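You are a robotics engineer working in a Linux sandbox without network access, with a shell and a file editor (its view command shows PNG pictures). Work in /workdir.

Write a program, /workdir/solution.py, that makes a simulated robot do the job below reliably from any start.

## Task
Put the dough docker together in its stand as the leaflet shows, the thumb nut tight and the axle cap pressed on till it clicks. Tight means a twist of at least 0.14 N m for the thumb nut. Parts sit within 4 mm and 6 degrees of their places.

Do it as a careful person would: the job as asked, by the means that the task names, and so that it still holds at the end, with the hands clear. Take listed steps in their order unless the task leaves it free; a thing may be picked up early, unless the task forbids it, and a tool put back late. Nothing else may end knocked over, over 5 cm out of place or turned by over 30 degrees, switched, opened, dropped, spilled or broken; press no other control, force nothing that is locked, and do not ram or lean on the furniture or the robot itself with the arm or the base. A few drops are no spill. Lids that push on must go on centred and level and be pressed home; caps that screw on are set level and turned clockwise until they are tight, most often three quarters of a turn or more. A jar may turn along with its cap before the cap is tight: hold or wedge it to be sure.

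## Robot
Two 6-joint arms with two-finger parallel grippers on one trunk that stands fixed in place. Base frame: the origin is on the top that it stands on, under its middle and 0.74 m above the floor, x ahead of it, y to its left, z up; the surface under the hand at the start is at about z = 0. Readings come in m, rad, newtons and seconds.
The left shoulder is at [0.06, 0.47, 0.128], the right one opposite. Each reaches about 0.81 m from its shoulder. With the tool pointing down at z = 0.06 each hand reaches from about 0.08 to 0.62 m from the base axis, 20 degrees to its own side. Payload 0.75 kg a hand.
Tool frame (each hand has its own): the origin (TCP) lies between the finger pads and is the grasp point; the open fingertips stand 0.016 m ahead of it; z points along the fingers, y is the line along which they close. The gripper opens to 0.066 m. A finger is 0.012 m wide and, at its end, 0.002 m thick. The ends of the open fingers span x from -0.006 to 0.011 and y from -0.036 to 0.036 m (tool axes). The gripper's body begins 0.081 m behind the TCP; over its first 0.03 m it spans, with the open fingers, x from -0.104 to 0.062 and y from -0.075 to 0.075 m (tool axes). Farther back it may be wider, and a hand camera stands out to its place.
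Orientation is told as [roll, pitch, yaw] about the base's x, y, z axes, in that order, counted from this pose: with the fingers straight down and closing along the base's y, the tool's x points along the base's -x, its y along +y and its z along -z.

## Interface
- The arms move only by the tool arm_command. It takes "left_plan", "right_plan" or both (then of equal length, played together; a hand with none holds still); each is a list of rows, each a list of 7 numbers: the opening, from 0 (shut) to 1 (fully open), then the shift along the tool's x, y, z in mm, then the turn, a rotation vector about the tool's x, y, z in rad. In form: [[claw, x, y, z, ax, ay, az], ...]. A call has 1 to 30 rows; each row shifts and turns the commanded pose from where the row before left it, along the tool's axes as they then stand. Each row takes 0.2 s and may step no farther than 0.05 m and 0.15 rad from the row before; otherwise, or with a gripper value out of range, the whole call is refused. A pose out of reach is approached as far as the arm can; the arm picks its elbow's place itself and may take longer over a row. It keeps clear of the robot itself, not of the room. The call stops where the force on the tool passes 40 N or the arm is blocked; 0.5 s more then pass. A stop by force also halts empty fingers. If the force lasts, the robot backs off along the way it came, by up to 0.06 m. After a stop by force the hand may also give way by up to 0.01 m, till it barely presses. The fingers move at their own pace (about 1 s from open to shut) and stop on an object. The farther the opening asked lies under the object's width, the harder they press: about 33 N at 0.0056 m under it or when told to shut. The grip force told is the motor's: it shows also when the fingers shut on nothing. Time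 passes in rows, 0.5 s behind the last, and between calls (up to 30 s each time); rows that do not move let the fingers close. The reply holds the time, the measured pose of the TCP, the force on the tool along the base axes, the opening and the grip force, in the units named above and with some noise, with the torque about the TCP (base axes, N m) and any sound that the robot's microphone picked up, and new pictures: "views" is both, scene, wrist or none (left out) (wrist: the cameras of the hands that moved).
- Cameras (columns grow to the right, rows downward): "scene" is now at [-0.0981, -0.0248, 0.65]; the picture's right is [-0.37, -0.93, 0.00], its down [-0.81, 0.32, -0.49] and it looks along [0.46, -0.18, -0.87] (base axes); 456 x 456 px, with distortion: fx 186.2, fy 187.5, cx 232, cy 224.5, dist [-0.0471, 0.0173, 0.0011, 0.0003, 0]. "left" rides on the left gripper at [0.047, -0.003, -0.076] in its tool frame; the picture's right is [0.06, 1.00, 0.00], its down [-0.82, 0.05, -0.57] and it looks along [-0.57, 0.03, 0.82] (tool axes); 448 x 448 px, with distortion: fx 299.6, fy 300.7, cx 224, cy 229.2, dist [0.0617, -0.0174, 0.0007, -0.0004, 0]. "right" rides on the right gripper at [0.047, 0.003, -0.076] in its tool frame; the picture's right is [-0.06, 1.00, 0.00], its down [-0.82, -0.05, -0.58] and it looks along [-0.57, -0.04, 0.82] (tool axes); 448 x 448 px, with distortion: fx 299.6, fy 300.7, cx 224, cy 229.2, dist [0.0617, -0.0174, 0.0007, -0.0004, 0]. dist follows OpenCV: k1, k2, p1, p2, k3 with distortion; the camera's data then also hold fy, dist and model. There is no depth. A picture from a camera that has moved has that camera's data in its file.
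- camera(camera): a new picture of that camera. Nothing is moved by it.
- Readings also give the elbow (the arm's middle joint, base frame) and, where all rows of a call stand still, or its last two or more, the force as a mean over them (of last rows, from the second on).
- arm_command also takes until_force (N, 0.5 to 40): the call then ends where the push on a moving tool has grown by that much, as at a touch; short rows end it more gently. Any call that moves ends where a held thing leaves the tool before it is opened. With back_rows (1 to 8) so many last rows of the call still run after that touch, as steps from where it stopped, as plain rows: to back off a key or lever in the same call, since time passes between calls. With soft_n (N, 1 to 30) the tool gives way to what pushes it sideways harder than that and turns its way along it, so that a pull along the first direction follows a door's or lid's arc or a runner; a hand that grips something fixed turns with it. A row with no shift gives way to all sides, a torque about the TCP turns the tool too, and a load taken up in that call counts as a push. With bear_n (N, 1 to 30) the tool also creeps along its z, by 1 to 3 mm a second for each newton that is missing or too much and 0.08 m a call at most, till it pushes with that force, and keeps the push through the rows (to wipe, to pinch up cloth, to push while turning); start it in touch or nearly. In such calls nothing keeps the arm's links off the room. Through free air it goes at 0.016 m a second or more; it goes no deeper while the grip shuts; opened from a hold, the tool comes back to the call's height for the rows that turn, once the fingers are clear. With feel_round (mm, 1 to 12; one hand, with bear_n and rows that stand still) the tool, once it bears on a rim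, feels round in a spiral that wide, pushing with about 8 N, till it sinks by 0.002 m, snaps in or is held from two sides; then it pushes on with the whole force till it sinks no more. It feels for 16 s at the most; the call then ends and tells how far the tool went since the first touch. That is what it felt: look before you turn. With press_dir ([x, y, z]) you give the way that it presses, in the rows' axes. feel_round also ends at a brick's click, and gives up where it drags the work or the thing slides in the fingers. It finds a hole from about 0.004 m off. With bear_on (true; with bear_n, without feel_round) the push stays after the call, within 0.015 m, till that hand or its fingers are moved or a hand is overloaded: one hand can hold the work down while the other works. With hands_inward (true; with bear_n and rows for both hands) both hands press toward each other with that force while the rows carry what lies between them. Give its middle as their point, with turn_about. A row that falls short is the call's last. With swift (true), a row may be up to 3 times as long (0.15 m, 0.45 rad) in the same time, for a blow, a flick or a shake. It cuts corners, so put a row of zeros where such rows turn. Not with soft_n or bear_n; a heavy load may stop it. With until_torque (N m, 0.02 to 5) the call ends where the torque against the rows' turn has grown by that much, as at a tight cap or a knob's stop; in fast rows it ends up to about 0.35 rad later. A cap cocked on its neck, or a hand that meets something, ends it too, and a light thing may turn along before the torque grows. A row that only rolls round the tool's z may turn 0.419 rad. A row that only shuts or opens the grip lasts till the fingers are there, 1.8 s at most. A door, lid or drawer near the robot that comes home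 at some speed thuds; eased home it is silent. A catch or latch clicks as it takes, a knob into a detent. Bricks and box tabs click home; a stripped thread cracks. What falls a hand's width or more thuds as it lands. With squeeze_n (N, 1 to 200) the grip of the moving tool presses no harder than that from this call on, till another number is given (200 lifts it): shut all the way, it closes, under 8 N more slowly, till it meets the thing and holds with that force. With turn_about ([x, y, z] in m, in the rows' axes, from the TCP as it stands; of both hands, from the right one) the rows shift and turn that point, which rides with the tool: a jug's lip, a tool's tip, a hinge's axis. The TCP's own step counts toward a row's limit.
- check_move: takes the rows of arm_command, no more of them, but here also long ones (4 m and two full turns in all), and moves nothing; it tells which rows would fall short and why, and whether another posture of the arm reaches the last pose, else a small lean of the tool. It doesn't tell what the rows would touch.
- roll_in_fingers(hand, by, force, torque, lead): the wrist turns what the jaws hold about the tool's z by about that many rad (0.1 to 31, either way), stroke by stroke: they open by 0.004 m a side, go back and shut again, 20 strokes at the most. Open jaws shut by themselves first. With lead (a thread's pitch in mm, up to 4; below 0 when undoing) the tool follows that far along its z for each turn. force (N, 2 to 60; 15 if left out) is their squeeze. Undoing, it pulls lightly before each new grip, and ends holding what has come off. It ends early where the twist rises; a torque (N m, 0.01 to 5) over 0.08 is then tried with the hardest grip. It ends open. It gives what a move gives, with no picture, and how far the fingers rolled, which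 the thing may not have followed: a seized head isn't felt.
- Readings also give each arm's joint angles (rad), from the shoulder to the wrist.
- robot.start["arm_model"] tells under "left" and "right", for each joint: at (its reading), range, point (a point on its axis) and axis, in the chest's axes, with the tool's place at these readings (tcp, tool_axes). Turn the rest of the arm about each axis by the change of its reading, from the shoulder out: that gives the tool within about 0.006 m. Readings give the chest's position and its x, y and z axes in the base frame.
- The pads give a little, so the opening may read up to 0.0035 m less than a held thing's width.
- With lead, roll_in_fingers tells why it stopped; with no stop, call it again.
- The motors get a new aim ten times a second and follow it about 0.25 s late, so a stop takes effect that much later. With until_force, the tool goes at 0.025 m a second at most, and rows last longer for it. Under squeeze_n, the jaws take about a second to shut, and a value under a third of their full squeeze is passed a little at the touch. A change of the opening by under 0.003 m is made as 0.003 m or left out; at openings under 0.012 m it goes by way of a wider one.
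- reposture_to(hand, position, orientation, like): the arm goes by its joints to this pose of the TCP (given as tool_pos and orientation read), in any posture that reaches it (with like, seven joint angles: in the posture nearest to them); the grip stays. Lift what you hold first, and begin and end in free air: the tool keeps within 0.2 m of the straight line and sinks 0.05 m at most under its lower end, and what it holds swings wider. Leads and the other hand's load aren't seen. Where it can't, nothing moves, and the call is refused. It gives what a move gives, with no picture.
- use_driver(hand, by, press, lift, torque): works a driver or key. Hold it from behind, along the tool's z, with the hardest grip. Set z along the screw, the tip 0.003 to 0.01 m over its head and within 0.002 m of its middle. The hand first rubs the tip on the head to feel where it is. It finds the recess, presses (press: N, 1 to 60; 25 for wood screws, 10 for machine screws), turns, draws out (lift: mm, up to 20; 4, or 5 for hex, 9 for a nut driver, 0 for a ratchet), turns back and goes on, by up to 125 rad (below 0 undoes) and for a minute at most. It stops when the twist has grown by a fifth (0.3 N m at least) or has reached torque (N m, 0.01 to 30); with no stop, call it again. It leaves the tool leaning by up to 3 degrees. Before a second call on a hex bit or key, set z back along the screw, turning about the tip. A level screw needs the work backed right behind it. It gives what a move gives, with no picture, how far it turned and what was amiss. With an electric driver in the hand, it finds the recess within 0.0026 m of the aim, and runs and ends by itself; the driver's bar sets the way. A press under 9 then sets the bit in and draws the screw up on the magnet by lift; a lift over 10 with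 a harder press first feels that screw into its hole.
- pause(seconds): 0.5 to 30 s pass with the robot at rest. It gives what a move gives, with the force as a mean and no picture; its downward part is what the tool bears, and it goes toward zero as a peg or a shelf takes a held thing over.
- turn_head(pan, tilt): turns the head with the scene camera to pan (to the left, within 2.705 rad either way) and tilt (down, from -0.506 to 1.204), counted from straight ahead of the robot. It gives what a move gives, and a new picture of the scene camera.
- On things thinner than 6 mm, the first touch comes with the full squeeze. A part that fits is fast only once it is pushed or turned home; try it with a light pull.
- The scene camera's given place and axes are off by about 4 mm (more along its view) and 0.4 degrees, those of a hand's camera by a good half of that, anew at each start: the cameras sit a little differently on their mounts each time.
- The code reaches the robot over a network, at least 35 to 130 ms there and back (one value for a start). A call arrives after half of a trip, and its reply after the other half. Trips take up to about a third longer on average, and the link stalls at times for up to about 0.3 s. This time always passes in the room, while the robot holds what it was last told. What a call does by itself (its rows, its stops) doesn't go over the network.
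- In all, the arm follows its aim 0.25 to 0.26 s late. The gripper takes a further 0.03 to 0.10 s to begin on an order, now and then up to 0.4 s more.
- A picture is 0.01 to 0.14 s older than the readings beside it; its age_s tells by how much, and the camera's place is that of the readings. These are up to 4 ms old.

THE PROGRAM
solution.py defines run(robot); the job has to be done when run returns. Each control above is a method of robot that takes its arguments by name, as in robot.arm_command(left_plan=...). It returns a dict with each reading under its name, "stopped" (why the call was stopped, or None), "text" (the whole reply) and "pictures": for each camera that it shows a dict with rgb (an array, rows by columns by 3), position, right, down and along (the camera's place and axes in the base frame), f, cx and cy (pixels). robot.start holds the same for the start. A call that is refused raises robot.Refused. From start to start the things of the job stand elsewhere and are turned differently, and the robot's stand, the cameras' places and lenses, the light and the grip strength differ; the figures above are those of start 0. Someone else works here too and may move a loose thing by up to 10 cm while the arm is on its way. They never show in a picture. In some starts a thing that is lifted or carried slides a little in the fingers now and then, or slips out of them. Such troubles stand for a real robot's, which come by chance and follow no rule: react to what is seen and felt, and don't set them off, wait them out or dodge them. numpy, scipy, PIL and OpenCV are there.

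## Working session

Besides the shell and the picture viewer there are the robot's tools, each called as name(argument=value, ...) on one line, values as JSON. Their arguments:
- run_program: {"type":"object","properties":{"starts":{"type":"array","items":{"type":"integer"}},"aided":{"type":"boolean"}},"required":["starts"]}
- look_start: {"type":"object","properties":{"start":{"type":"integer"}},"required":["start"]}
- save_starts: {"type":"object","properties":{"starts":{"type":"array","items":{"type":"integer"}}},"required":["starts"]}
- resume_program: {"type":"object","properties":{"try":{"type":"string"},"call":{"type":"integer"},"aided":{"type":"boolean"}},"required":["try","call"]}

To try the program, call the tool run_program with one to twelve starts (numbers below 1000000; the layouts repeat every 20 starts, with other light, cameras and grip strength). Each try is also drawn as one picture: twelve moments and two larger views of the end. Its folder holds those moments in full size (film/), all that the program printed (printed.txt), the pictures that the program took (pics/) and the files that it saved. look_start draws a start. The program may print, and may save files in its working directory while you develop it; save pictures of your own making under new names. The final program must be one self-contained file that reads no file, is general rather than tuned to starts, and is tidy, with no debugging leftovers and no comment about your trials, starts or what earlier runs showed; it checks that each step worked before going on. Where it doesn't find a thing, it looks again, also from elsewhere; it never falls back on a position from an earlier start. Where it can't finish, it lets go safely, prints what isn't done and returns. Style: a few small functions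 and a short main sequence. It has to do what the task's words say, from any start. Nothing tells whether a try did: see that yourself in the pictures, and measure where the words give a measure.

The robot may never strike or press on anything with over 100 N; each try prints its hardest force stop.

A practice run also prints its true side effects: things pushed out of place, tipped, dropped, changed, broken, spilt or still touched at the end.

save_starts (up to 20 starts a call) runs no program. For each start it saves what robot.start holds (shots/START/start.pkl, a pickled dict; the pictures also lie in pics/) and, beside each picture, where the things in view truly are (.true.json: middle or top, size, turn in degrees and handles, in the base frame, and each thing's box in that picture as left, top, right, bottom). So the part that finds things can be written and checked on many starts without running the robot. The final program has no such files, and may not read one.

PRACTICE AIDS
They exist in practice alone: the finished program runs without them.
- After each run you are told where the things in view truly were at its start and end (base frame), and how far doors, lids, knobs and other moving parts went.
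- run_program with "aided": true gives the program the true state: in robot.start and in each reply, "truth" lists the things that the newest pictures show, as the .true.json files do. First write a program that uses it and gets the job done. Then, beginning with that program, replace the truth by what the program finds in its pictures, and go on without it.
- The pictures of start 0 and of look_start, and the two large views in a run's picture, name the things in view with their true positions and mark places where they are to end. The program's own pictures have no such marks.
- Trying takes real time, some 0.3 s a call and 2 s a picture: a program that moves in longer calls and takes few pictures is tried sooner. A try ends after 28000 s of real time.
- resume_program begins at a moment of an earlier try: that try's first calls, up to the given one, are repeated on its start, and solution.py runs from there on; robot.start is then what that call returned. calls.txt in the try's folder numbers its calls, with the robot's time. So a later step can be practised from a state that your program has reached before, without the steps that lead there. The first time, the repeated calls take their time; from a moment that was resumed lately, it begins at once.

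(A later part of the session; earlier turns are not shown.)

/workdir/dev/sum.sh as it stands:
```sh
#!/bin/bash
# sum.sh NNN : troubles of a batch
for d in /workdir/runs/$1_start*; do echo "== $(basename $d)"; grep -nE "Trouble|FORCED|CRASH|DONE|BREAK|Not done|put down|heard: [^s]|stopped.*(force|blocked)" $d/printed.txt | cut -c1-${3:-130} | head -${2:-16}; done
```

run_program(starts=[1016,1003,1012,1027,1038,1042], aided=true)

```text
start 1016: the program ran to its end; ended at 2889 s after 1318 calls; force stops 0; side effects: none; picture: runs/047_start1016/film.png
truly, at the start (base frame, m): docker frame middle [0.319, -0.054, 0.024], turned -90.0 degrees; end disc middle [0.26, -0.25, 0.025], turned -90.0 degrees; pin wheel middle [0.145, 0.212, 0.026], turned -90.0 degrees; spacer middle [0.135, -0.255, 0.025], turned -90.0 degrees; pin wheel middle [0.145, 0.122, 0.026], turned -90.0 degrees; spacer middle [0.135, -0.318, 0.025], turned -90.0 degrees; pin wheel middle [0.235, 0.212, 0.026], turned -90.0 degrees; spacer middle [0.195, -0.255, 0.025], turned -90.0 degrees; pin wheel middle [0.235, 0.122, 0.026], turned -90.0 degrees; spacer middle [0.195, -0.318, 0.025], turned -90.0 degrees; pin wheel middle [0.315, 0.167, 0.026], turned -90.0 degrees; end disc middle [0.26, -0.322, 0.025], turned -90.0 degrees; thumb nut middle [0.318, -0.2, 0.019], turned -117.0 degrees; axle cap middle [0.346, -0.348, 0.021], turned -132.0 degrees; docker stand middle [0.17, -0.08, 0.064], turned -90.0 degrees
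truly, at the end (base frame, m): docker frame middle [0.169, -0.093, 0.11], turned -90.0 degrees; pin wheel middle [0.17, -0.005, 0.105], turned -73.0 degrees; pin wheel middle [0.171, -0.005, 0.062], turned -111.0 degrees; pin wheel middle [0.17, -0.005, 0.149], turned -108.0 degrees; pin wheel middle [0.17, -0.005, 0.084], turned 144.0 degrees; pin wheel middle [0.17, -0.005, 0.127], turned 0.0 degrees; end disc middle [0.169, -0.005, 0.16], turned -162.0 degrees; thumb nut middle [0.169, -0.004, 0.174], turned 105.0 degrees; axle cap middle [0.169, -0.004, 0.195], turned -95.0 degrees; docker stand middle [0.17, -0.079, 0.064], turned -90.0 degrees; docker drying board middle [0.255, -0.05, 0.014], turned -90.0 degrees
depth 0.004 inside 4.2 tipped 0.00
  load [ 0. -0.  0.] [-0.1  0.  -0. ] share 0.70 0.76
  before [-0.1  0.1  1.6] depth 0.009 inside 8.2 tipped 0.00
  [1308] heard: snap
   press [-0.  0. -5.] [0.2, 1.3, 11.0] [  1. -11.   5.   1. -11.   0.]
  tip [-0.5  0.4  0. ] 0.81
  on axle cap [ 0.2 -0.2 -0.1] share 0.80 colour 1.00 under 0.56
mark ring13 1317 t=2884
mark set_upright 1317 t=2884
ALL DONE
                                                                                                                                                                                                                                                                                                                                                                                                                                                                                                                                                                                                                                                                                                                                                                                                                                                                                                                                                                                                                                                                                                                                                                                                                                                                                                                    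                                                                                                                                                                                                                                                                                                                                                                                                                                                                                                                                                                                                                                                                                                                                                                                                                                                                .

start 1003: the program ran to its end; ended at 1768 s after 869 calls; force stops 0; side effects: none; picture: runs/047_start1003/film.png
truly, at the start (base frame, m): docker frame middle [0.369, -0.104, 0.024], turned -90.0 degrees; end disc middle [0.31, -0.3, 0.025], turned -90.0 degrees; pin wheel middle [0.195, 0.162, 0.026], turned -90.0 degrees; spacer middle [0.185, -0.305, 0.025], turned -90.0 degrees; pin wheel middle [0.195, 0.072, 0.026], turned -90.0 degrees; spacer middle [0.185, -0.368, 0.025], turned -90.0 degrees; pin wheel middle [0.285, 0.162, 0.026], turned -90.0 degrees; spacer middle [0.245, -0.305, 0.025], turned -90.0 degrees; pin wheel middle [0.285, 0.072, 0.026], turned -90.0 degrees; spacer middle [0.245, -0.368, 0.025], turned -90.0 degrees; pin wheel middle [0.365, 0.117, 0.026], turned -90.0 degrees; end disc middle [0.31, -0.372, 0.025], turned -90.0 degrees; thumb nut middle [0.365, -0.287, 0.019], turned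 -83.0 degrees; axle cap middle [0.516, -0.367, 0.009], turned 98.0 degrees
truly, at the end (base frame, m): docker frame middle [0.22, -0.144, 0.11], turned -90.0 degrees; pin wheel middle [0.221, -0.055, 0.105], turned 0.0 degrees; pin wheel middle [0.221, -0.055, 0.062], turned -144.0 degrees; pin wheel middle [0.22, -0.055, 0.149], turned 1.0 degrees; pin wheel middle [0.22, -0.055, 0.084], turned -145.0 degrees; pin wheel middle [0.22, -0.056, 0.127], turned -108.0 degrees; end disc middle [0.22, -0.055, 0.16], turned -161.0 degrees; thumb nut middle [0.22, -0.055, 0.174], turned -93.0 degrees; axle cap middle [0.219, -0.055, 0.195], turned -16.0 degrees; docker stand middle [0.22, -0.13, 0.064], turned -90.0 degrees; docker drying board middle [0.305, -0.1, 0.014], turned -90.0 degrees
depth 0.004 inside 4.4 tipped 0.00
  load [-0.  -0.   0.1] [-0.1  0.   0. ] share 1.00 1.00
  before [ 1.7 -0.5  2.3] depth 0.009 inside 8.5 tipped 0.00
  [859] heard: snap
   press [-0.  0. -5.] [2.4, 6.3, 11.7] [  6. -14.  -3.  33. -12.  -1.]
  tip [ 0.4 -1.4  0. ] 0.71
  on axle cap [-0.1  0.1  0.8] share 0.72 colour 1.00 under 0.56
mark ring13 868 t=1763
mark set_upright 868 t=1763
ALL DONE
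                                                                                                                                                                                                                                                                                                                                                                                                                                                                                                                                                                                                                                                                                                                                                                                                                                                                                                                                                                                                                                                                                                                                                                                                                                                                                                                                                                                                                                                                                                                                                                                                                                                                                                                                                                                                                                                                                                                                                                                                                                                                                                                                                                                    .

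start 1012: the program ran to its end; ended at 2092 s after 1013 calls; force stops 0; side effects: none; picture: runs/047_start1012/film.png
truly, at the start (base frame, m): docker frame middle [0.369, -0.054, 0.024], turned -90.0 degrees; end disc middle [0.31, -0.25, 0.025], turned -90.0 degrees; pin wheel middle [0.195, 0.212, 0.026], turned -90.0 degrees; spacer middle [0.185, -0.255, 0.025], turned -90.0 degrees; pin wheel middle [0.195, 0.122, 0.026], turned -90.0 degrees; spacer middle [0.185, -0.318, 0.025], turned -90.0 degrees; pin wheel middle [0.285, 0.212, 0.026], turned -90.0 degrees; spacer middle [0.245, -0.255, 0.025], turned -90.0 degrees; pin wheel middle [0.285, 0.122, 0.026], turned -90.0 degrees; spacer middle [0.245, -0.318, 0.025], turned -90.0 degrees; pin wheel middle [0.365, 0.167, 0.026], turned -90.0 degrees; end disc middle [0.31, -0.322, 0.025], turned -90.0 degrees; thumb nut middle [0.369, -0.22, 0.019], turned -144.0 degrees; axle cap middle [0.416, -0.327, 0.021], turned 45.0 degrees; docker stand middle [0.22, -0.08, 0.064], turned -90.0 degrees; docker drying board middle [0.305, -0.05, 0.014], turned -90.0 degrees
truly, at the end (base frame, m): docker frame middle [0.22, -0.093, 0.11], turned -91.0 degrees; pin wheel middle [0.221, -0.004, 0.105], turned -2.0 degrees; pin wheel middle [0.221, -0.004, 0.062], turned -37.0 degrees; pin wheel middle [0.221, -0.004, 0.149], turned -143.0 degrees; pin wheel middle [0.221, -0.004, 0.084], turned -142.0 degrees; pin wheel middle [0.22, -0.004, 0.127], turned -72.0 degrees; end disc middle [0.221, -0.004, 0.16], turned -163.0 degrees; thumb nut middle [0.22, -0.004, 0.174], turned -65.0 degrees; axle cap middle [0.22, -0.004, 0.195], turned 10.0 degrees; docker stand middle [0.22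, -0.08, 0.064], turned -90.0 degrees; docker drying board middle [0.305, -0.05, 0.014], turned -90.0 degrees
pped 0.00
  load [ 0.1 -0.  -0. ] [ 0. -0. -0.] share 0.71 0.76
  before [-0.6  0.3 -0.1] depth 0.009 inside 8.4 tipped 0.00
  [981] heard: snap
   press [-0. -0. -5.] [-4.6, -12.1, 3.0] [ -0.  -4. -11.  -1.   5.   1.]
  tip [ 2.7 -0.4  0. ] 0.74
  on axle cap [ 0.5 -0.2  0.6] share 0.69 colour 1.00 under 0.56
mark ring13 990 t=2045
  tip [1.3 0.  0. ] 0.74
mark set_upright 1011 t=2084
ALL DONE
                                                                                                                                                                                                                                                                                                                                                                                                                                                                                                                                                                                                                                                                                                                                                                                                                                                                                                                                                                                                                                                                                                                                                                                                                                                                                                                                                                                                                                                                                                                                                                                                                                                                                                                                                                                                                                                                                                                                                                    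                                                                                                                                                                                                                .

start 1027: the program ran to its end; ended at 2240 s after 1065 calls; force stops 0; side effects: none; picture: runs/047_start1027/film.png
truly, at the start (base frame, m): docker frame middle [0.319, -0.054, 0.024], turned -90.0 degrees; end disc middle [0.26, -0.25, 0.025], turned -90.0 degrees; pin wheel middle [0.145, 0.212, 0.026], turned -90.0 degrees; spacer middle [0.135, -0.255, 0.025], turned -90.0 degrees; pin wheel middle [0.145, 0.122, 0.026], turned -90.0 degrees; spacer middle [0.135, -0.318, 0.025], turned -90.0 degrees; pin wheel middle [0.235, 0.212, 0.026], turned -90.0 degrees; spacer middle [0.195, -0.255, 0.025], turned -90.0 degrees; pin wheel middle [0.235, 0.122, 0.026], turned -90.0 degrees; spacer middle [0.195, -0.318, 0.025], turned -90.0 degrees; pin wheel middle [0.315, 0.167, 0.026], turned -90.0 degrees; end disc middle [0.26, -0.322, 0.025], turned -90.0 degrees; thumb nut middle [0.406, -0.195, 0.019], turned -39.0 degrees; axle cap middle [0.373, -0.338, 0.021], turned -21.0 degrees; docker stand middle [0.17, -0.08, 0.064], turned -90.0 degrees; docker drying board middle [0.255, -0.05, 0.014], turned -90.0 degrees
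truly, at the end (base frame, m): docker frame middle [0.17, -0.095, 0.11], turned -91.0 degrees; pin wheel middle [0.171, -0.006, 0.105], turned -71.0 degrees; pin wheel middle [0.171, -0.005, 0.062], turned -66.0 degrees; pin wheel middle [0.172, -0.006, 0.149], turned 0.0 degrees; pin wheel middle [0.171, -0.006, 0.084], turned 70.0 degrees; pin wheel middle [0.172, -0.006, 0.127], turned 36.0 degrees; end disc middle [0.172, -0.006, 0.16], turned -162.0 degrees; thumb nut middle [0.172, -0.006, 0.174], turned -29.0 degrees; axle cap middle [0.172, -0.006, 0.195], turned -24.0 degrees; docker stand middle [0.17, -0.08, 0.064], turned -90.0 degrees; docker drying board middle [0.255, -0.05, 0.014], turned -90.0 degrees
] depth 0.004 inside 3.4 tipped 0.03
  load [ 0.1 -0.  -0. ] [-0.1 -0.2  0. ] share 0.82 0.78
  before [ 0.8 -0.1  1.3] depth 0.009 inside 7.6 tipped 0.03
  [1056] heard: snap
   press [-0.  0. -5.] [2.8, 12.1, 19.1] [ 1. -9. -3. 13. -9. -1.]
  tip [ 1.8 -0.9  0. ] 0.78
  on axle cap [ 0.1 -0.3  0.2] share 0.78 colour 1.00 under 0.56
mark ring13 1064 t=2235
mark set_upright 1064 t=2235
ALL DONE
                                                                                                                                                                                                                                                                                                                                                                                                                                                                                                                                                                                                                                                                                                                                                                                                                                                                                                                                                                                                                                                                                                                                                                                                                                                                                                                      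                                                                                                                                                                                                                                                                                                                                                                                                                                                                                                                                                                                                                                                                                                                                                                                                                                                              .

start 1038: the program ran to its end; ended at 2369 s after 1155 calls; force stops 0; side effects: none; picture: runs/047_start1038/film.png
truly, at the start (base frame, m): docker frame middle [0.319, -0.054, 0.024], turned -90.0 degrees; end disc middle [0.26, -0.25, 0.025], turned -90.0 degrees; pin wheel middle [0.145, 0.212, 0.026], turned -90.0 degrees; spacer middle [0.135, -0.255, 0.025], turned -90.0 degrees; pin wheel middle [0.145, 0.122, 0.026], turned -90.0 degrees; spacer middle [0.135, -0.318, 0.025], turned -90.0 degrees; pin wheel middle [0.235, 0.212, 0.026], turned -90.0 degrees; spacer middle [0.195, -0.255, 0.025], turned -90.0 degrees; pin wheel middle [0.235, 0.122, 0.026], turned -90.0 degrees; spacer middle [0.195, -0.318, 0.025], turned -90.0 degrees; pin wheel middle [0.315, 0.167, 0.026], turned -90.0 degrees; end disc middle [0.26, -0.322, 0.025], turned -90.0 degrees; thumb nut middle [0.406, -0.268, 0.019], turned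 18.0 degrees; axle cap middle [0.372, -0.317, 0.021], turned 123.0 degrees; dough docker leaflet middle [0.545, -0.05, 0.133], turned -90.0 degrees
truly, at the end (base frame, m): docker frame middle [0.17, -0.094, 0.11], turned -91.0 degrees; pin wheel middle [0.171, -0.005, 0.105], turned -36.0 degrees; pin wheel middle [0.171, -0.004, 0.062], turned 107.0 degrees; pin wheel middle [0.17, -0.005, 0.149], turned 143.0 degrees; pin wheel middle [0.171, -0.004, 0.084], turned -178.0 degrees; pin wheel middle [0.17, -0.005, 0.127], turned 178.0 degrees; end disc middle [0.171, -0.004, 0.16], turned -164.0 degrees; thumb nut middle [0.171, -0.005, 0.174], turned 94.0 degrees; axle cap middle [0.171, -0.005, 0.195], turned 125.0 degrees; docker stand middle [0.17, -0.079, 0.064], turned -90.0 degrees; docker drying board middle [0.255, -0.05, 0.014], turned -90.0 degrees
 before [0.1 1.5 3.3] depth 0.009 inside 8.8 tipped 0.00
   press [ 0. -0. -5.] [-2.5, -11.9, 4.4] [ 3. -5. -9. -5. -1.  0.]
  [1122] heard: snap
   press [ 0. -0. -8.] [0.3, 1.9, 14.5] [ -1. -10.  -7.   1.  -3.   1.]
  tip [2.2 1.4 0. ] 0.74
  on axle cap [ 0.3 -0.2 -0.4] share 0.65 colour 1.00 under 0.54
mark ring13 1131 t=2317
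  tip [-0.   1.3  0. ] 0.72
mark set_upright 1153 t=2359
ALL DONE
                                                                                                                                                                                                                                                                                                                                                                                                                                                                                                                                                                                                                                                                                                                                                                                                                                                                                                                                                                                                                                                                                                                                                                                                                                                                                                                                                                                                                                                                                                                                                                                                                                                                                                                                                                                                                                                                                                                                                                                                                                                                                                                                                                                    .

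start 1042: the program ran to its end; ended at 2504 s after 987 calls; force stops 0; side effects: none; picture: runs/047_start1042/film.png
truly, at the start (base frame, m): docker frame middle [0.319, -0.054, 0.024], turned -90.0 degrees; end disc middle [0.26, -0.25, 0.025], turned -90.0 degrees; pin wheel middle [0.145, 0.212, 0.026], turned -90.0 degrees; spacer middle [0.135, -0.255, 0.025], turned -90.0 degrees; pin wheel middle [0.145, 0.122, 0.026], turned -90.0 degrees; spacer middle [0.135, -0.318, 0.025], turned -90.0 degrees; pin wheel middle [0.235, 0.212, 0.026], turned -90.0 degrees; spacer middle [0.195, -0.255, 0.025], turned -90.0 degrees; pin wheel middle [0.235, 0.122, 0.026], turned -90.0 degrees; spacer middle [0.195, -0.318, 0.025], turned -90.0 degrees; pin wheel middle [0.315, 0.167, 0.026], turned -90.0 degrees; end disc middle [0.26, -0.322, 0.025], turned -90.0 degrees; thumb nut middle [0.323, -0.2, 0.019], turned 69.0 degrees; axle cap middle [0.401, -0.296, 0.021], turned -129.0 degrees; docker stand middle [0.17, -0.08, 0.064], turned -90.0 degrees; docker drying board middle [0.255, -0.05, 0.014], turned -90.0 degrees
truly, at the end (base frame, m): docker frame middle [0.167, -0.093, 0.11], turned -89.0 degrees; pin wheel middle [0.165, -0.004, 0.105], turned 37.0 degrees; pin wheel middle [0.167, -0.004, 0.062], turned 40.0 degrees; spacer middle [0.163, -0.004, 0.138], turned -163.0 degrees; pin wheel middle [0.164, -0.004, 0.127], turned -180.0 degrees; pin wheel middle [0.166, -0.003, 0.084], turned -142.0 degrees; pin wheel middle [0.09, -0.025, 0.016], turned 153.0 degrees; end disc middle [0.26, -0.322, 0.025], turned -90.0 degrees; thumb nut middle [0.323, -0.2, 0.019], turned 69.0 degrees; axle cap middle [0.401, -0.296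, 0.021], turned -129.0 degrees; docker stand middle [0.17, -0.08, 0.064], turned -90.0 degrees; docker drying board middle [0.255, -0.05, 0.014], turned -90.0 degrees
1 3
Trouble: there is no room to take the wheel
  tip [-9.4  2.7 -1.9] 0.77
  on axle wheel [-0.7 -0.6  1. ] share 0.39 colour 1.00 under 0.88
 locate wheel [ 93. -24.  24.] [ 93.2 -22.5  19.9] [  45.3   -7.5 -161.5] share 0.49 new 1 [ 93.2 -22.5  19.9] [  45.3   -7.5 -161.5] share 0.49 new 1 3
Trouble: there is no room to take the wheel
NOT DONE (<function add_part at 0x7fea271ae700>, 'wheel')
                                                                                                                                                                                                                                                                                                                                                                                                                                                                                                                                                                                                                                                                                                                                                                                                                                                                                                                                                                                                                                                                                                                                                                                                                                                                                                                                                                                                                                                                                                                                                                                                                                                                                                                                                                                                                                                                                                          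                                                                                                                                                                                                                                                                          .
```

```bash
cd /workdir && dev/sum.sh 047 12 100 | head -120; cat dev/final.sh
```

```text
== 047_start1003
26:  [131] stopped: stopped in row 9 (right hand): the force on the tool changed by as much as was a
27:  [132] stopped: stopped in row 5 (right hand): the force on the tool changed by as much as was a
28:  [133] stopped: stopped in row 5 (right hand): the force on the tool changed by as much as was a
36:FORCED DROP wheel [368.5 111.3  82.5] [ 0.2  0.4 16.9] onto [371.1 113.3  32.1] [ 0.   0.  17.6]
37:Trouble: forced drop
78:  [288] stopped: stopped in row 9 (left hand): the force on the tool changed by as much as was as
125:FORCED DROP wheel [295.4 153.3  83. ] [ 0.2  0.2 14.3] onto [291.5 159.   32. ] [ 0.   0.  17.6]
126:Trouble: forced drop
224: put down cap [ 421.3 -245.5   21.6] [-115.8   29.5  118.3]
242:ALL DONE
== 047_start1012
39:  [168] stopped: stopped in row 7 (left hand): the force on the tool changed by as much as was as
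72:FORCED DROP spacer [ 174.5 -254.    57.5] [174.6  -0.1  43.6]
73:Trouble: forced drop
81:FORCED DROP spacer [ 300.  -311.1   87.5] [-0.5  0.4 -0.1] onto [ 307.5 -320.2   30. ] [0. 0. 0.]
82:Trouble: forced drop
97:  [352] stopped: stopped in row 9 (right hand): the force on the tool changed by as much as was a
98:  [353] stopped: stopped in row 5 (right hand): the force on the tool changed by as much as was a
99:  [354] stopped: stopped in row 5 (right hand): the force on the tool changed by as much as was a
126:  [426] stopped: stopped in row 9 (right hand): the force on the tool changed by as much as was 
134:FORCED DROP wheel [280.1 192.9  82.9] [  0.   -0.2 -17.8] onto [280.  214.6  31.8] [  0.    0.  
135:Trouble: forced drop
142:Trouble: the fingers have missed the wheel
== 047_start1016
9:FORCED DROP frame [ 175.7 -109.6  168.9] [-87.   61.9 -39.1]
10:Trouble: forced drop
47:FORCED DROP wheel [238.7 200.4  73.1] [ -0.    0.1 -18. ] onto [240.  211.4  31.9] [  0.    0.  -
48:Trouble: forced drop
82:FORCED DROP wheel [250.5 197.   68.9] [ -0.    0.2 -17.8] onto [240.  211.4  31.9] [  0.    0.  -
83:Trouble: forced drop
104:FORCED DROP spacer [192.5 -16.5 221.7] [ -47.5 -145.9  -12.3]
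105:Trouble: forced drop
125:FORCED DROP wheel [257.2 215.4  82.5] [ -0.2   0.2 -18.9] onto [240.  211.4  31.9] [  0.    0.  
126:Trouble: forced drop
133:Trouble: the fingers have missed the wheel
152:Trouble: the spacer is not where it was
== 047_start1027
20:FORCED DROP disc [ 240.1 -335.2   75.9] [ 0.1 -0.5 -0.1] onto [ 259.8 -323.9   30. ] [0. 0. 0.]
21:Trouble: forced drop
43:FORCED DROP wheel [156.  204.4  73. ] [-0.1 -0.5 17.5] onto [147.1 211.2  31.6] [ 0.   0.  17.8]
44:Trouble: forced drop
51:Trouble: the fingers have missed the wheel
72:  [296] stopped: stopped in row 12 (left hand): the force on the tool changed by as much as was a
73:  [297] stopped: stopped in row 5 (left hand): the force on the tool changed by as much as was as
74:  [298] stopped: stopped in row 3 (left hand): the force on the tool changed by as much as was as
75:  [299] heard: thud
96:FORCED DROP wheel [221.9 197.8  67.6] [-0.1 -0.3 17.2] onto [237.1 210.8  32.3] [ 0.   0.  17.9]
97:Trouble: forced drop
129:Trouble: the wheel is not where it was
== 047_start1038
9:FORCED DROP frame [243.5 -89.7 163.2] [-106.    94.8   -3.3]
10:Trouble: forced drop
28:FORCED DROP disc [ 260.4 -167.   124.7] [  14.9 -158.6    4.9]
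29:Trouble: forced drop
43:  [205] stopped: stopped in row 7 (right hand): the force on the tool changed by as much as was a
51:FORCED DROP wheel [247.9 218.4  90.6] [-0.2 -0.1 18.2] onto [230.9 211.   31.9] [  0.   0. -18.]
52:Trouble: forced drop
59:FORCED DROP wheel [256.5 227.9  49.3] [163.8  29.7 -22.5]
60:Trouble: forced drop
74:  [312] stopped: stopped in row 8 (left hand): the force on the tool changed by as much as was as
97:Trouble: 'NoneType' object is not subscriptable
98:CRASH >.Failed: stopped in row 7 (left hand): the held thing left the tool
== 047_start1042
26:  [132] stopped: stopped in row 8 (right hand): the force on the tool changed by as much as was a
34:FORCED DROP wheel [147.1 210.9  78.3] [ -0.2  -0.2 -17.7] onto [149.2 214.6  31.8] [  0.    0.  -
35:Trouble: forced drop
43:Trouble: the fingers have missed the wheel
51:  [228] heard: thud
55:Trouble: the left arm cannot reach that far
56: put down wheel [302.4 -95.3  30.8] [-0.5 -0.3 19.8]
96:  [365] stopped: stopped in row 9 (left hand): the force on the tool changed by as much as was as
114:Trouble: the wheel is not where it was
122:FORCED DROP wheel [312.1 172.1  91.8] [  26.3  -12.  -124.5] onto [319.5 170.8  32.2] [  0.    0
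123:Trouble: forced drop
136:Trouble: stopped in row 5 (left hand): the held thing left the tool
#!/bin/bash
cd /workdir; cat src/*.py | grep -v '# dbg$' | python3 -c "
import re,sys
sys.stdout.write(re.sub(r'\n{4,}','\n\n\n',sys.stdin.read()))" > solution.py; python3 dev/names.py solution.py; wc -l solution.py
```

```bash
cd /workdir && ls -d */047_start1038 2>/dev/null; d=$(ls -d */047_start1038); sed -n 90,112p $d/printed.txt | cut -c1-400; echo ......; d=$(ls -d */047_start1042); sed -n 120,175p $d/printed.txt | cut -c1-200
```

```text
runs/047_start1038
mark ring3 356 t=746
 pick wheel left lean 0.48 seen 0.81 colour 1.00 [-0.1 -0.2 -0.3]
  off [0.2 1.4 0.2]
  gap 0.054
  load [-0.5 -0.  -0.3] [ 0.1 -0.2  0.3] share 0.77 0.79
  [372] stopped: stopped in row 7 (left hand): the held thing left the tool; the commanded pose is now the measured o
no pile stopped in row 7 (left hand): the held thing left the tool
Trouble: 'NoneType' object is not subscriptable
CRASH >.Failed: stopped in row 7 (left hand): the held thing left the tool

During handling of the above exception, another exception occurred:

Traceback (most recent call last):
  File "solution.py", line 1891, in persist
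    return step(bench, *arguments)
  File "solution.py", line 1828, in add_part
    arm = put_on(bench, kind)
  File "solution.py", line 1813, in put_on
    mouth = thread(bench, arm, spin)
  File "solution.py", line 2017, in thread
    print('no pile',e); return _thread(bench,arm,spin)
                               ~~~~~~~^^^^^^^^^^^^^^^^
  File "solution.py", line 1663, in thread
......
  gap 0.0537
  load [ 0.2 -0.1  0.1] [-0.  -0.2 -0.3] share 0.56 0.54
FORCED DROP wheel [312.1 172.1  91.8] [  26.3  -12.  -124.5] onto [319.5 170.8  32.2] [  0.    0.  -17.4]
Trouble: forced drop
  tip [ 7.6  1.3 -0.9] 0.72
  on axle wheel [-0.2 -0.3 -0.5] share 0.33 colour 0.90 under 0.96
 locate wheel [323. 172.  44.] [324.2 173.5  43.9] [  0.    0.  -17.5] share 0.59 new 1 [324.4 173.4  43.4] [  0.    0.  -17.5] share 0.74 new 1 3
 pick wheel left lean 0.01 seen 0.82 colour 1.00 [-0.3 -0.   0.1]
  off [ 0.8  0.7 -0.7]
  gap 0.0537
  load [-0.8 -0.2  0.2] [ 0.1 -0.  -0.1] share 0.52 0.58
  tip [ 9.  -0.7  1.4] 0.5
  load [-0.4 -0.2 -0.1] [ 0.3 -0.5  0.2] share 0.36 0.39
  load [ 0.3  0.1 -0. ] [-0.1  0.1  0. ] share 0.42 0.47
  before [-2.6  0.3 10.1] depth 0.004 inside -10.2 tipped 0.00
  [496] stopped: stopped in row 5 (left hand): the held thing left the tool; the commanded pose is now the measured o
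Trouble: stopped in row 5 (left hand): the held thing left the tool
  [497] heard: thud
  tip [-9.7  1.8 -0.8] 0.49
  on axle wheel [-0.2  0.6 -0.2] share 0.33 colour 0.86 under 0.90
 locate wheel [434. 199.  24.] [431.5 182.   48. ] [ 4.  69.1 12.4] share 0.33 new 1 [431.5 182.   48. ] [ 4.  69.1 12.4] share 0.33 new 1 3
 locate wheel [250. 215.  44.] [244.  213.   34.9] [ 30.6  57.7 -36.4] share 0.00 new 0 [239.1 215.2  31.9] [  0.    0.  -17.5] share 0.73 new 0 3
 locate wheel [432. 203.  44.] [439.  171.7  39.2] [ 70.1  71.8 -83.3] share 0.31 new 1 [439.  171.7  39.2] [ 70.1  71.8 -83.3] share 0.31 new 1 3
 locate wheel [347. -12.  24.] [348.9 -13.7  23.7] [ 0.   0.  -7.7] share 0.76 new 1 [348.9 -13.7  23.7] [ 0.   0.  -7.7] share 0.76 new 1 3
 pick wheel right lean 0.01 seen 0.70 colour 1.00 [ 0.2 -0.2 -0.2]
  off [-0.2  0.7  0.6]
  gap 0.0475
  load [ 0.7 -1.5 -0.2] [-0.4 -0.1 -0.2] share 0.66 0.68
  tip [-9.2  1.8 -2. ] 0.54
  load [-0.1 -0.1  0. ] [-0.6 -0.3  0.1] share 0.54 0.56
  load [ 0.  0. -0.] [-0.2 -0.2 -0.2] share 0.58 0.56
  before [ 0.9 -0.1  2.9] depth 0.004 inside 2.1 tipped 0.00
  load [-0.1 -0.   0. ] [-0.2 -0.1  0.1] share 0.50 0.52
  before [ 0.9 -0.1  2.9] depth 0.009 inside 10.6 tipped 0.01
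  tip [-9.2  1.7 -2.1] 0.77
  on axle wheel [-0.4  0.  -0.3] share 0.64 colour 0.89 under 0.17
mark ring6 581 t=1326
 pick spacer right lean 0.48 seen 0.72 colour 0.99 [-0.2  0.6 -0. ]
  off [0.9 0.8 0.9]
  gap 0.0208
  load [ 0.2 -0.1  0. ] [-0.2 -0.1  0. ] share 0.88 0.88
  tip [-9.9  1.7 -1.1] 0.9
  load [ 0.2 -0.   0.2] [0.1 0.  0. ] share 0.75 0.78
  load [0.  0.1 0.1] [-0.  -0.1 -0. ] share 0.85 0.76
  before [-0.4 -0.8  1.3] depth 0.004 inside 1.6 tipped 0.00
  load [ 0. -0. -0.] [-0.  -0.1  0. ] share 0.67 0.69
  before [-0.4 -0.8  1.3] depth 0.009 inside 7.2 tipped 0.00
  [610] stopped: stopped in row 7 (right hand): the force on the tool changed by as much as was asked; the commanded 
  [611] stopped: stopped in row 4 (right hand): the force on the tool changed by as much as was asked; the commanded 
  tip [-10.4   2.6  -1.1] 0.7
  on axle spacer [0.2 0.5 1. ] share 0.54 colour 0.90 under 0.91
mark ring7 619 t=1397
 pick wheel left lean 0.48 seen 0.07 colour 0.00 [ 0.6  0.3 -0. ]
Trouble: the wheel is not where it was
  tip [-10.1   2.6  -1.1] 0.71
  on axle wheel [ 0.2  0.6 -0.9] share 0.36 colour 0.88 under 0.94
```

```bash
cd /workdir && wc -l src/*.py && cat src/k_main.py
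```

```text
   97 src/a_base.py
  186 src/b_arm.py
  203 src/c_view.py
  315 src/d_parts.py
  121 src/e_calib.py
   81 src/f_room.py
  250 src/g_job.py
  127 src/h_frame.py
  181 src/i_hands.py
  294 src/j_axle.py
   59 src/k_main.py
 1914 total


# ---------------------------------------------------------------- the job

def free_hand(bench, arm):
    """Sets down what a hand holds and lifts it clear."""
    if arm.load and arm.load[0] == 'frame':
        bench.park(bench.other(arm))
        arm.move(arm.pose() + 0.04 * Z, 0.01)
        arm.move(bench.lifted_from + 0.1 * Z)
        arm.move(bench.lifted_from + 0.002 * Z, 0.01)
        bench.frame = None
    elif arm.load and arm.gap > 0.01:
        arm.move(arm.pose() + 0.02 * Z, 0.01)
        return put_down(bench, arm)
    elif bench.on_axle(arm.pose().p):
        return rise(bench, arm)
    if arm.claw == 0 or arm.pose().p[2] < 0.1:
        bench.last_seen = arm.pose().p
        arm.release()
        arm.move(arm.pose() + 0.04 * Z, 0.01)


def let_go(bench):
    for arm in bench.arms:
        try:
            free_hand(bench, arm)
        except Exception as mishap:
            print(f'Trouble in freeing the {arm.name} hand: {mishap}')


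def persist(bench, step, *arguments):
    """Tries a step till it has worked."""
    for bench.round in range(10):
        try:
            return step(bench, *arguments)
        except Exception as mishap:
            print(f'Trouble: {mishap}')
            if not isinstance(mishap, Failed): print('CRASH', traceback.format_exc()[-700:])  # dbg
            let_go(bench)
    raise Failed


def run(robot):
    bench = Bench(robot)
    steps = [('surveying the board', Bench.survey), ('finding the parts', Bench.find_parts), ('seating the frame', seat_frame)]
    steps += [(f'putting on part {i + 1} ({kind})', add_part, kind) for i, kind in enumerate(ORDER)]
    steps += [('setting the frame upright', set_upright)]
    try:
        while steps:
            persist(bench, *steps[0][1:])
            steps.pop(0)
    except Failed:
        print('Not done: ' + ', '.join(step[0] for step in steps))
    for arm in bench.arms:
        try:
            persist(bench, Bench.park, arm)
        except Failed:
            print(f'Not done: taking the {arm.name} arm away')
```

```bash
cd /workdir && d=$(ls -d */047_start1042); sed -n 176,215p $d/printed.txt | cut -c1-160 | grep -v "locate" | head -30; dev/final.sh; grep -nE "dbg|traceback|desc\(|pickle|truth|open\(" solution.py; cp solution.py final_v3.py; cp -r src src_ctx11; diff final_v2.py final_v3.py | head -220
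```

```text
 pick wheel left lean 0.48 seen 0.74 colour 1.00 [0.2 0.1 0. ]
  off [ 0.8  0.2 -0.1]
  gap 0.0537
  load [0.  0.  0.2] [-0.1 -0.  -0.2] share 0.66 0.67
  tip [-9.9  0.5  0.1] 0.66
  load [ 0.1 -0.2  0. ] [-0.1  0.1 -0.1] share 0.54 0.55
  load [-1.2  0.9  1.7] [ -7.5 -10.4  -0. ] share 0.30 0.59
  before [1.  0.2 2.4] depth 0.004 inside 3.8 tipped 0.22
Trouble: the wheel does not go onto the axle
 put down wheel [381.  145.3  30.9] [ -1.6  -0.6 -84.3]
  tip [-10.3   2.7  -1.1] 0.71
  on axle wheel [-0.4 -0.1  0.5] share 0.31 colour 0.78 under 0.90
 pick wheel left lean 0.01 seen 0.78 colour 1.00 [-0.   0.2  0.1]
  off [ 0.5  0.6 -0.1]
  gap 0.0537
  [753] stopped: stopped in row 1 (left hand): the held thing left the tool; the commanded pose is now the measured o
Trouble: stopped in row 1 (left hand): the held thing left the tool
  tip [-10.6   2.5  -1.8] 0.71
  on axle wheel [ 0.1 -0.4  0.1] share 0.20 colour 0.84 under 0.90
 pick wheel left lean 0.25 seen 0.81 colour 1.00 [-0.1  0.2  0. ]
  off [0.8 0.5 0.3]
  gap 0.0537
  load [-0.7 -0.2  0.3] [0.1 0.1 1.5] share 0.65 0.64
  tip [-9.8  0.4 -0.2] 0.67
  load [ 0.  -0.   0.2] [0.2 0.  0.1] share 0.56 0.55
  load [ 0.   0.1 -0. ] [-0.  -0.   0.4] share 0.43 0.46
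  before [-0.2 -0.1  0.8] depth 0.004 inside 4.8 tipped 0.00
  load [-0.  0. -0.] [ 0.  -0.  -0.1] share 0.40 0.48
  before [-0.2 -0.1  0.8] depth 0.009 inside 6.5 tipped 0.00
  [801] stopped: stopped in row 8 (left hand): the force on the tool changed by as much as was asked; the commanded p
unused local points in oblong_in
unused local labels in oblong_in
unused local middle in frame_in
unused local errors in misfit
unused local share in routes
unused local chance in routes
unused local centre in measure_load
unused local shadow in stations
unused local tip in over_axle
unused {'run'}
1887 solution.py
8c8
< from itertools import product
---
> from itertools import islice, product
621,624c621,623
< def patch_centre(views, kind, near):
<     """The point near a place at which the patches of a kind's colour in some pictures meet."""
<     size = RADIUS[kind]
<     points = np.vstack([grid(0.03, 0.002) + [*near[:2], z] for z in np.arange(0.006, 0.05, 0.003)])
---
> def patch_centres(views, kind, near, circles):
>     """The points near a place, the best first, round which pictures show a kind's colour on circles of some radii and weights."""
>     points = np.vstack([grid(0.03, 0.002) + [*near[:2], z] for z in np.arange(0.006, 0.056, 0.003)])
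628,629c627,628
<         for radius, weight in ((0.6 * size, 1), (1.9 * size, -0.7)):
<             circle = rim(radius, 0, 12)[:, :3] @ across.T
---
>         for radius, weight in circles:
>             circle = rim(radius * RADIUS[kind], 0, 12)[:, :3] @ across.T
632,633c631,635
<     weights = np.exp(8 * (score - score.max()))
<     return weights @ points / weights.sum()
---
>     while True:
>         close = norm(points - points[np.argmax(score)]) < 0.014
>         weights = np.exp(8 * (score - score.max())) * close
>         yield weights @ points / weights.sum()
>         score[close] = score.min()
638c640
<     centre, shape, to_top = patch_centre(views, kind, near), solid(kind), Pose(HEIGHT[kind] / 2 * Z)
---
>     centre, shape, to_top = next(patch_centres(views, kind, near, ((0.6, 1), (1.9, -0.7)))), solid(kind), Pose(HEIGHT[kind] / 2 * Z)
641,643c643,650
<     fits = []
<     for _ in range(2):
<         guesses = [Pose(centre, turn(yaw * Z) @ turn(tilt * Y)) @ to_top for yaw, tilt in slants] + [Pose(centre)]
---
>     slants, fits, more = [turn(yaw * Z) @ turn(tilt * Y) for yaw, tilt in slants], [], []
>     if kind == 'wheel' and len(views) == 1:  # wheels that touch make one patch, but each has its own hole
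>         holes = islice(patch_centres(views, kind, near, ((0.05, -2), (0.35, 2), (0.6, 1))), 5)
>         more = [Pose(hole, R) for hole in holes for R in slants[:17]]
>     elif kind == 'wheel':
>         more = [part_in([view], kind, near)[0] for view in views]
>     for others in (more, []):
>         guesses = [Pose(centre, R) @ to_top for R in slants] + [Pose(centre)] + others
965a973,978
> def in_plate(stand, points):
>     """Whether any of some points lies well inside the stand's plate."""
>     local = stand.inverse() @ points
>     return np.any(np.c_[np.abs(local[:, :2]) - PLATE[:2], local[:, 2]].max(1) < -0.004)
> 
> 
1037,1039c1050,1059
<     def screens(self):
<         """Balls round the known things that may hide a part or be taken for one."""
<         found = [balls(centre_of(kind, pose), RADIUS[kind] + 0.002) for kind, pose in self.loose + self.stacked()]
---
>     def is_new(self, kind, pose):
>         """Whether a part can be at a pose, and none is known there."""
>         centre = centre_of(kind, pose)
>         known = self.on_axle(centre) or any(norm(centre - centre_of(*part)) < 0.008 for part in self.loose)
>         sunk = self.stand and in_plate(self.stand, pose @ body_of(kind))
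>         return not (known or sunk or behind_leaflet(self.leaflet, centre))
> 
>     def screens(self, parts):
>         """Balls round what may hide a part or be taken for one: some loose parts, and all else that is known."""
>         found = [balls(centre_of(kind, pose), RADIUS[kind] + 0.002) for kind, pose in parts + self.stacked()]
1045a1066,1069
>     def layers(self):
>         """What a search leaves out of a picture, with the height it looks at. After a mishap a part may lie on top of another."""
>         return [(self.screens(self.loose), BOARD_TOP)] + [(self.screens([]), PEG_SEAT + HEIGHT['wheel'])] * (self.round > 0)
> 
1110c1134
<         return arm.look().without(screens)
---
>         return arm.look()
1185c1209
<         views = []
---
>         views, screens = [], self.screens(self.loose)
1187c1211
<             views += self.look_round(arm, near, 0.13, 3 - len(views), self.round, screens=self.screens()) if len(views) < 2 else []
---
>             views += self.look_round(arm, near, 0.13, 3 - len(views), self.round, screens=screens) if len(views) < 2 else []
1190,1193c1214,1216
<         pose, share = part_in(views, kind, near)
<         centre = centre_of(kind, pose)
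<         known = self.on_axle(centre) or any(norm(centre - centre_of(*part)) < 0.008 for part in self.loose)
<         if share < 0.45 or known or behind_leaflet(self.leaflet, centre):
---
>         fits = [part_in([view.without(screens) for view in views], kind, near) for screens, _ in self.layers()]
>         pose, share = max((result for result in fits if self.is_new(kind, result[0])), key=lambda result: result[1], default=(None, 0))
>         if share < 0.45:
1197a1221,1230
>     def candidates(self, view, kind, middle):
>         """The places at which a picture seems to show a new part."""
>         for screens, ground in self.layers():
>             masked = view.without(screens)
>             for spot in spots(masked, kind, ground + HEIGHT[kind], middle, 0.16)[:6]:
>                 if not behind_leaflet(self.leaflet, spot):
>                     pose, share = part_in([masked], kind, spot)
>                     if share > max(0.6 - 0.05 * self.round, 0.4) and self.is_new(kind, pose):
>                         yield spot
> 
1202,1208c1235,1239
<             view = view.without(self.screens())
<             for spot in spots(view, kind, BOARD_TOP + HEIGHT[kind], target, 0.16)[:6]:
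<                 if not behind_leaflet(self.leaflet, spot) and all(norm(spot - other) > 0.012 for other in tried):
<                     if part_in([view], kind, spot)[1] > max(0.6 - 0.05 * self.round, 0.4):
<                         tried.append(spot)
<                         if self.locate(kind, spot):
<                             return
---
>             for spot in self.candidates(view, kind, target):
>                 if all(norm(spot - other) > 0.012 for other in tried):
>                     tried.append(spot)
>                     if self.locate(kind, spot):
>                         return
1211,1213c1242,1244
<     def find_parts(self):
<         for kind in ORDER[len(self.stack):]:
<             while sum(other == kind for other, _ in self.loose) < ORDER[len(self.stack):].count(kind):
---
>     def find_parts(self, wanted=ORDER):
>         for kind in wanted:
>             while sum(other == kind for other, _ in self.loose) < wanted.count(kind):
1383c1414
<     return pose.R[2, 2] > 0.99 and pose.p[2] - HEIGHT[kind] > BOARD_TOP + 0.005
---
>     return pose.R[2, 2] > 0.99 and abs(pose.p[2] - HEIGHT[kind] - PEG_SEAT) < 0.003
1427c1458
<     """The pose of a part to take, with the arm and the way. Parts that are off their pegs come first."""
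---
>     """The pose of a part to take, with the arm and the way: first one that is off its peg, then the one nearest the axle."""
1429c1460
<     poses.sort(key=lambda pose: on_peg(kind, pose) + norm(pose.p - bench.by_reach(pose.p)[0].shoulder))
---
>     poses.sort(key=lambda pose: on_peg(kind, pose) + norm(pose.p - bench.frame.p))
1588c1619
<         bench.find_parts()
---
>         bench.find_parts(ORDER[len(bench.stack):] if bench.round < 4 else [kind])  # one part may hide another
1832c1863
<     for bench.round in range(7):
---
>     for bench.round in range(10):
```

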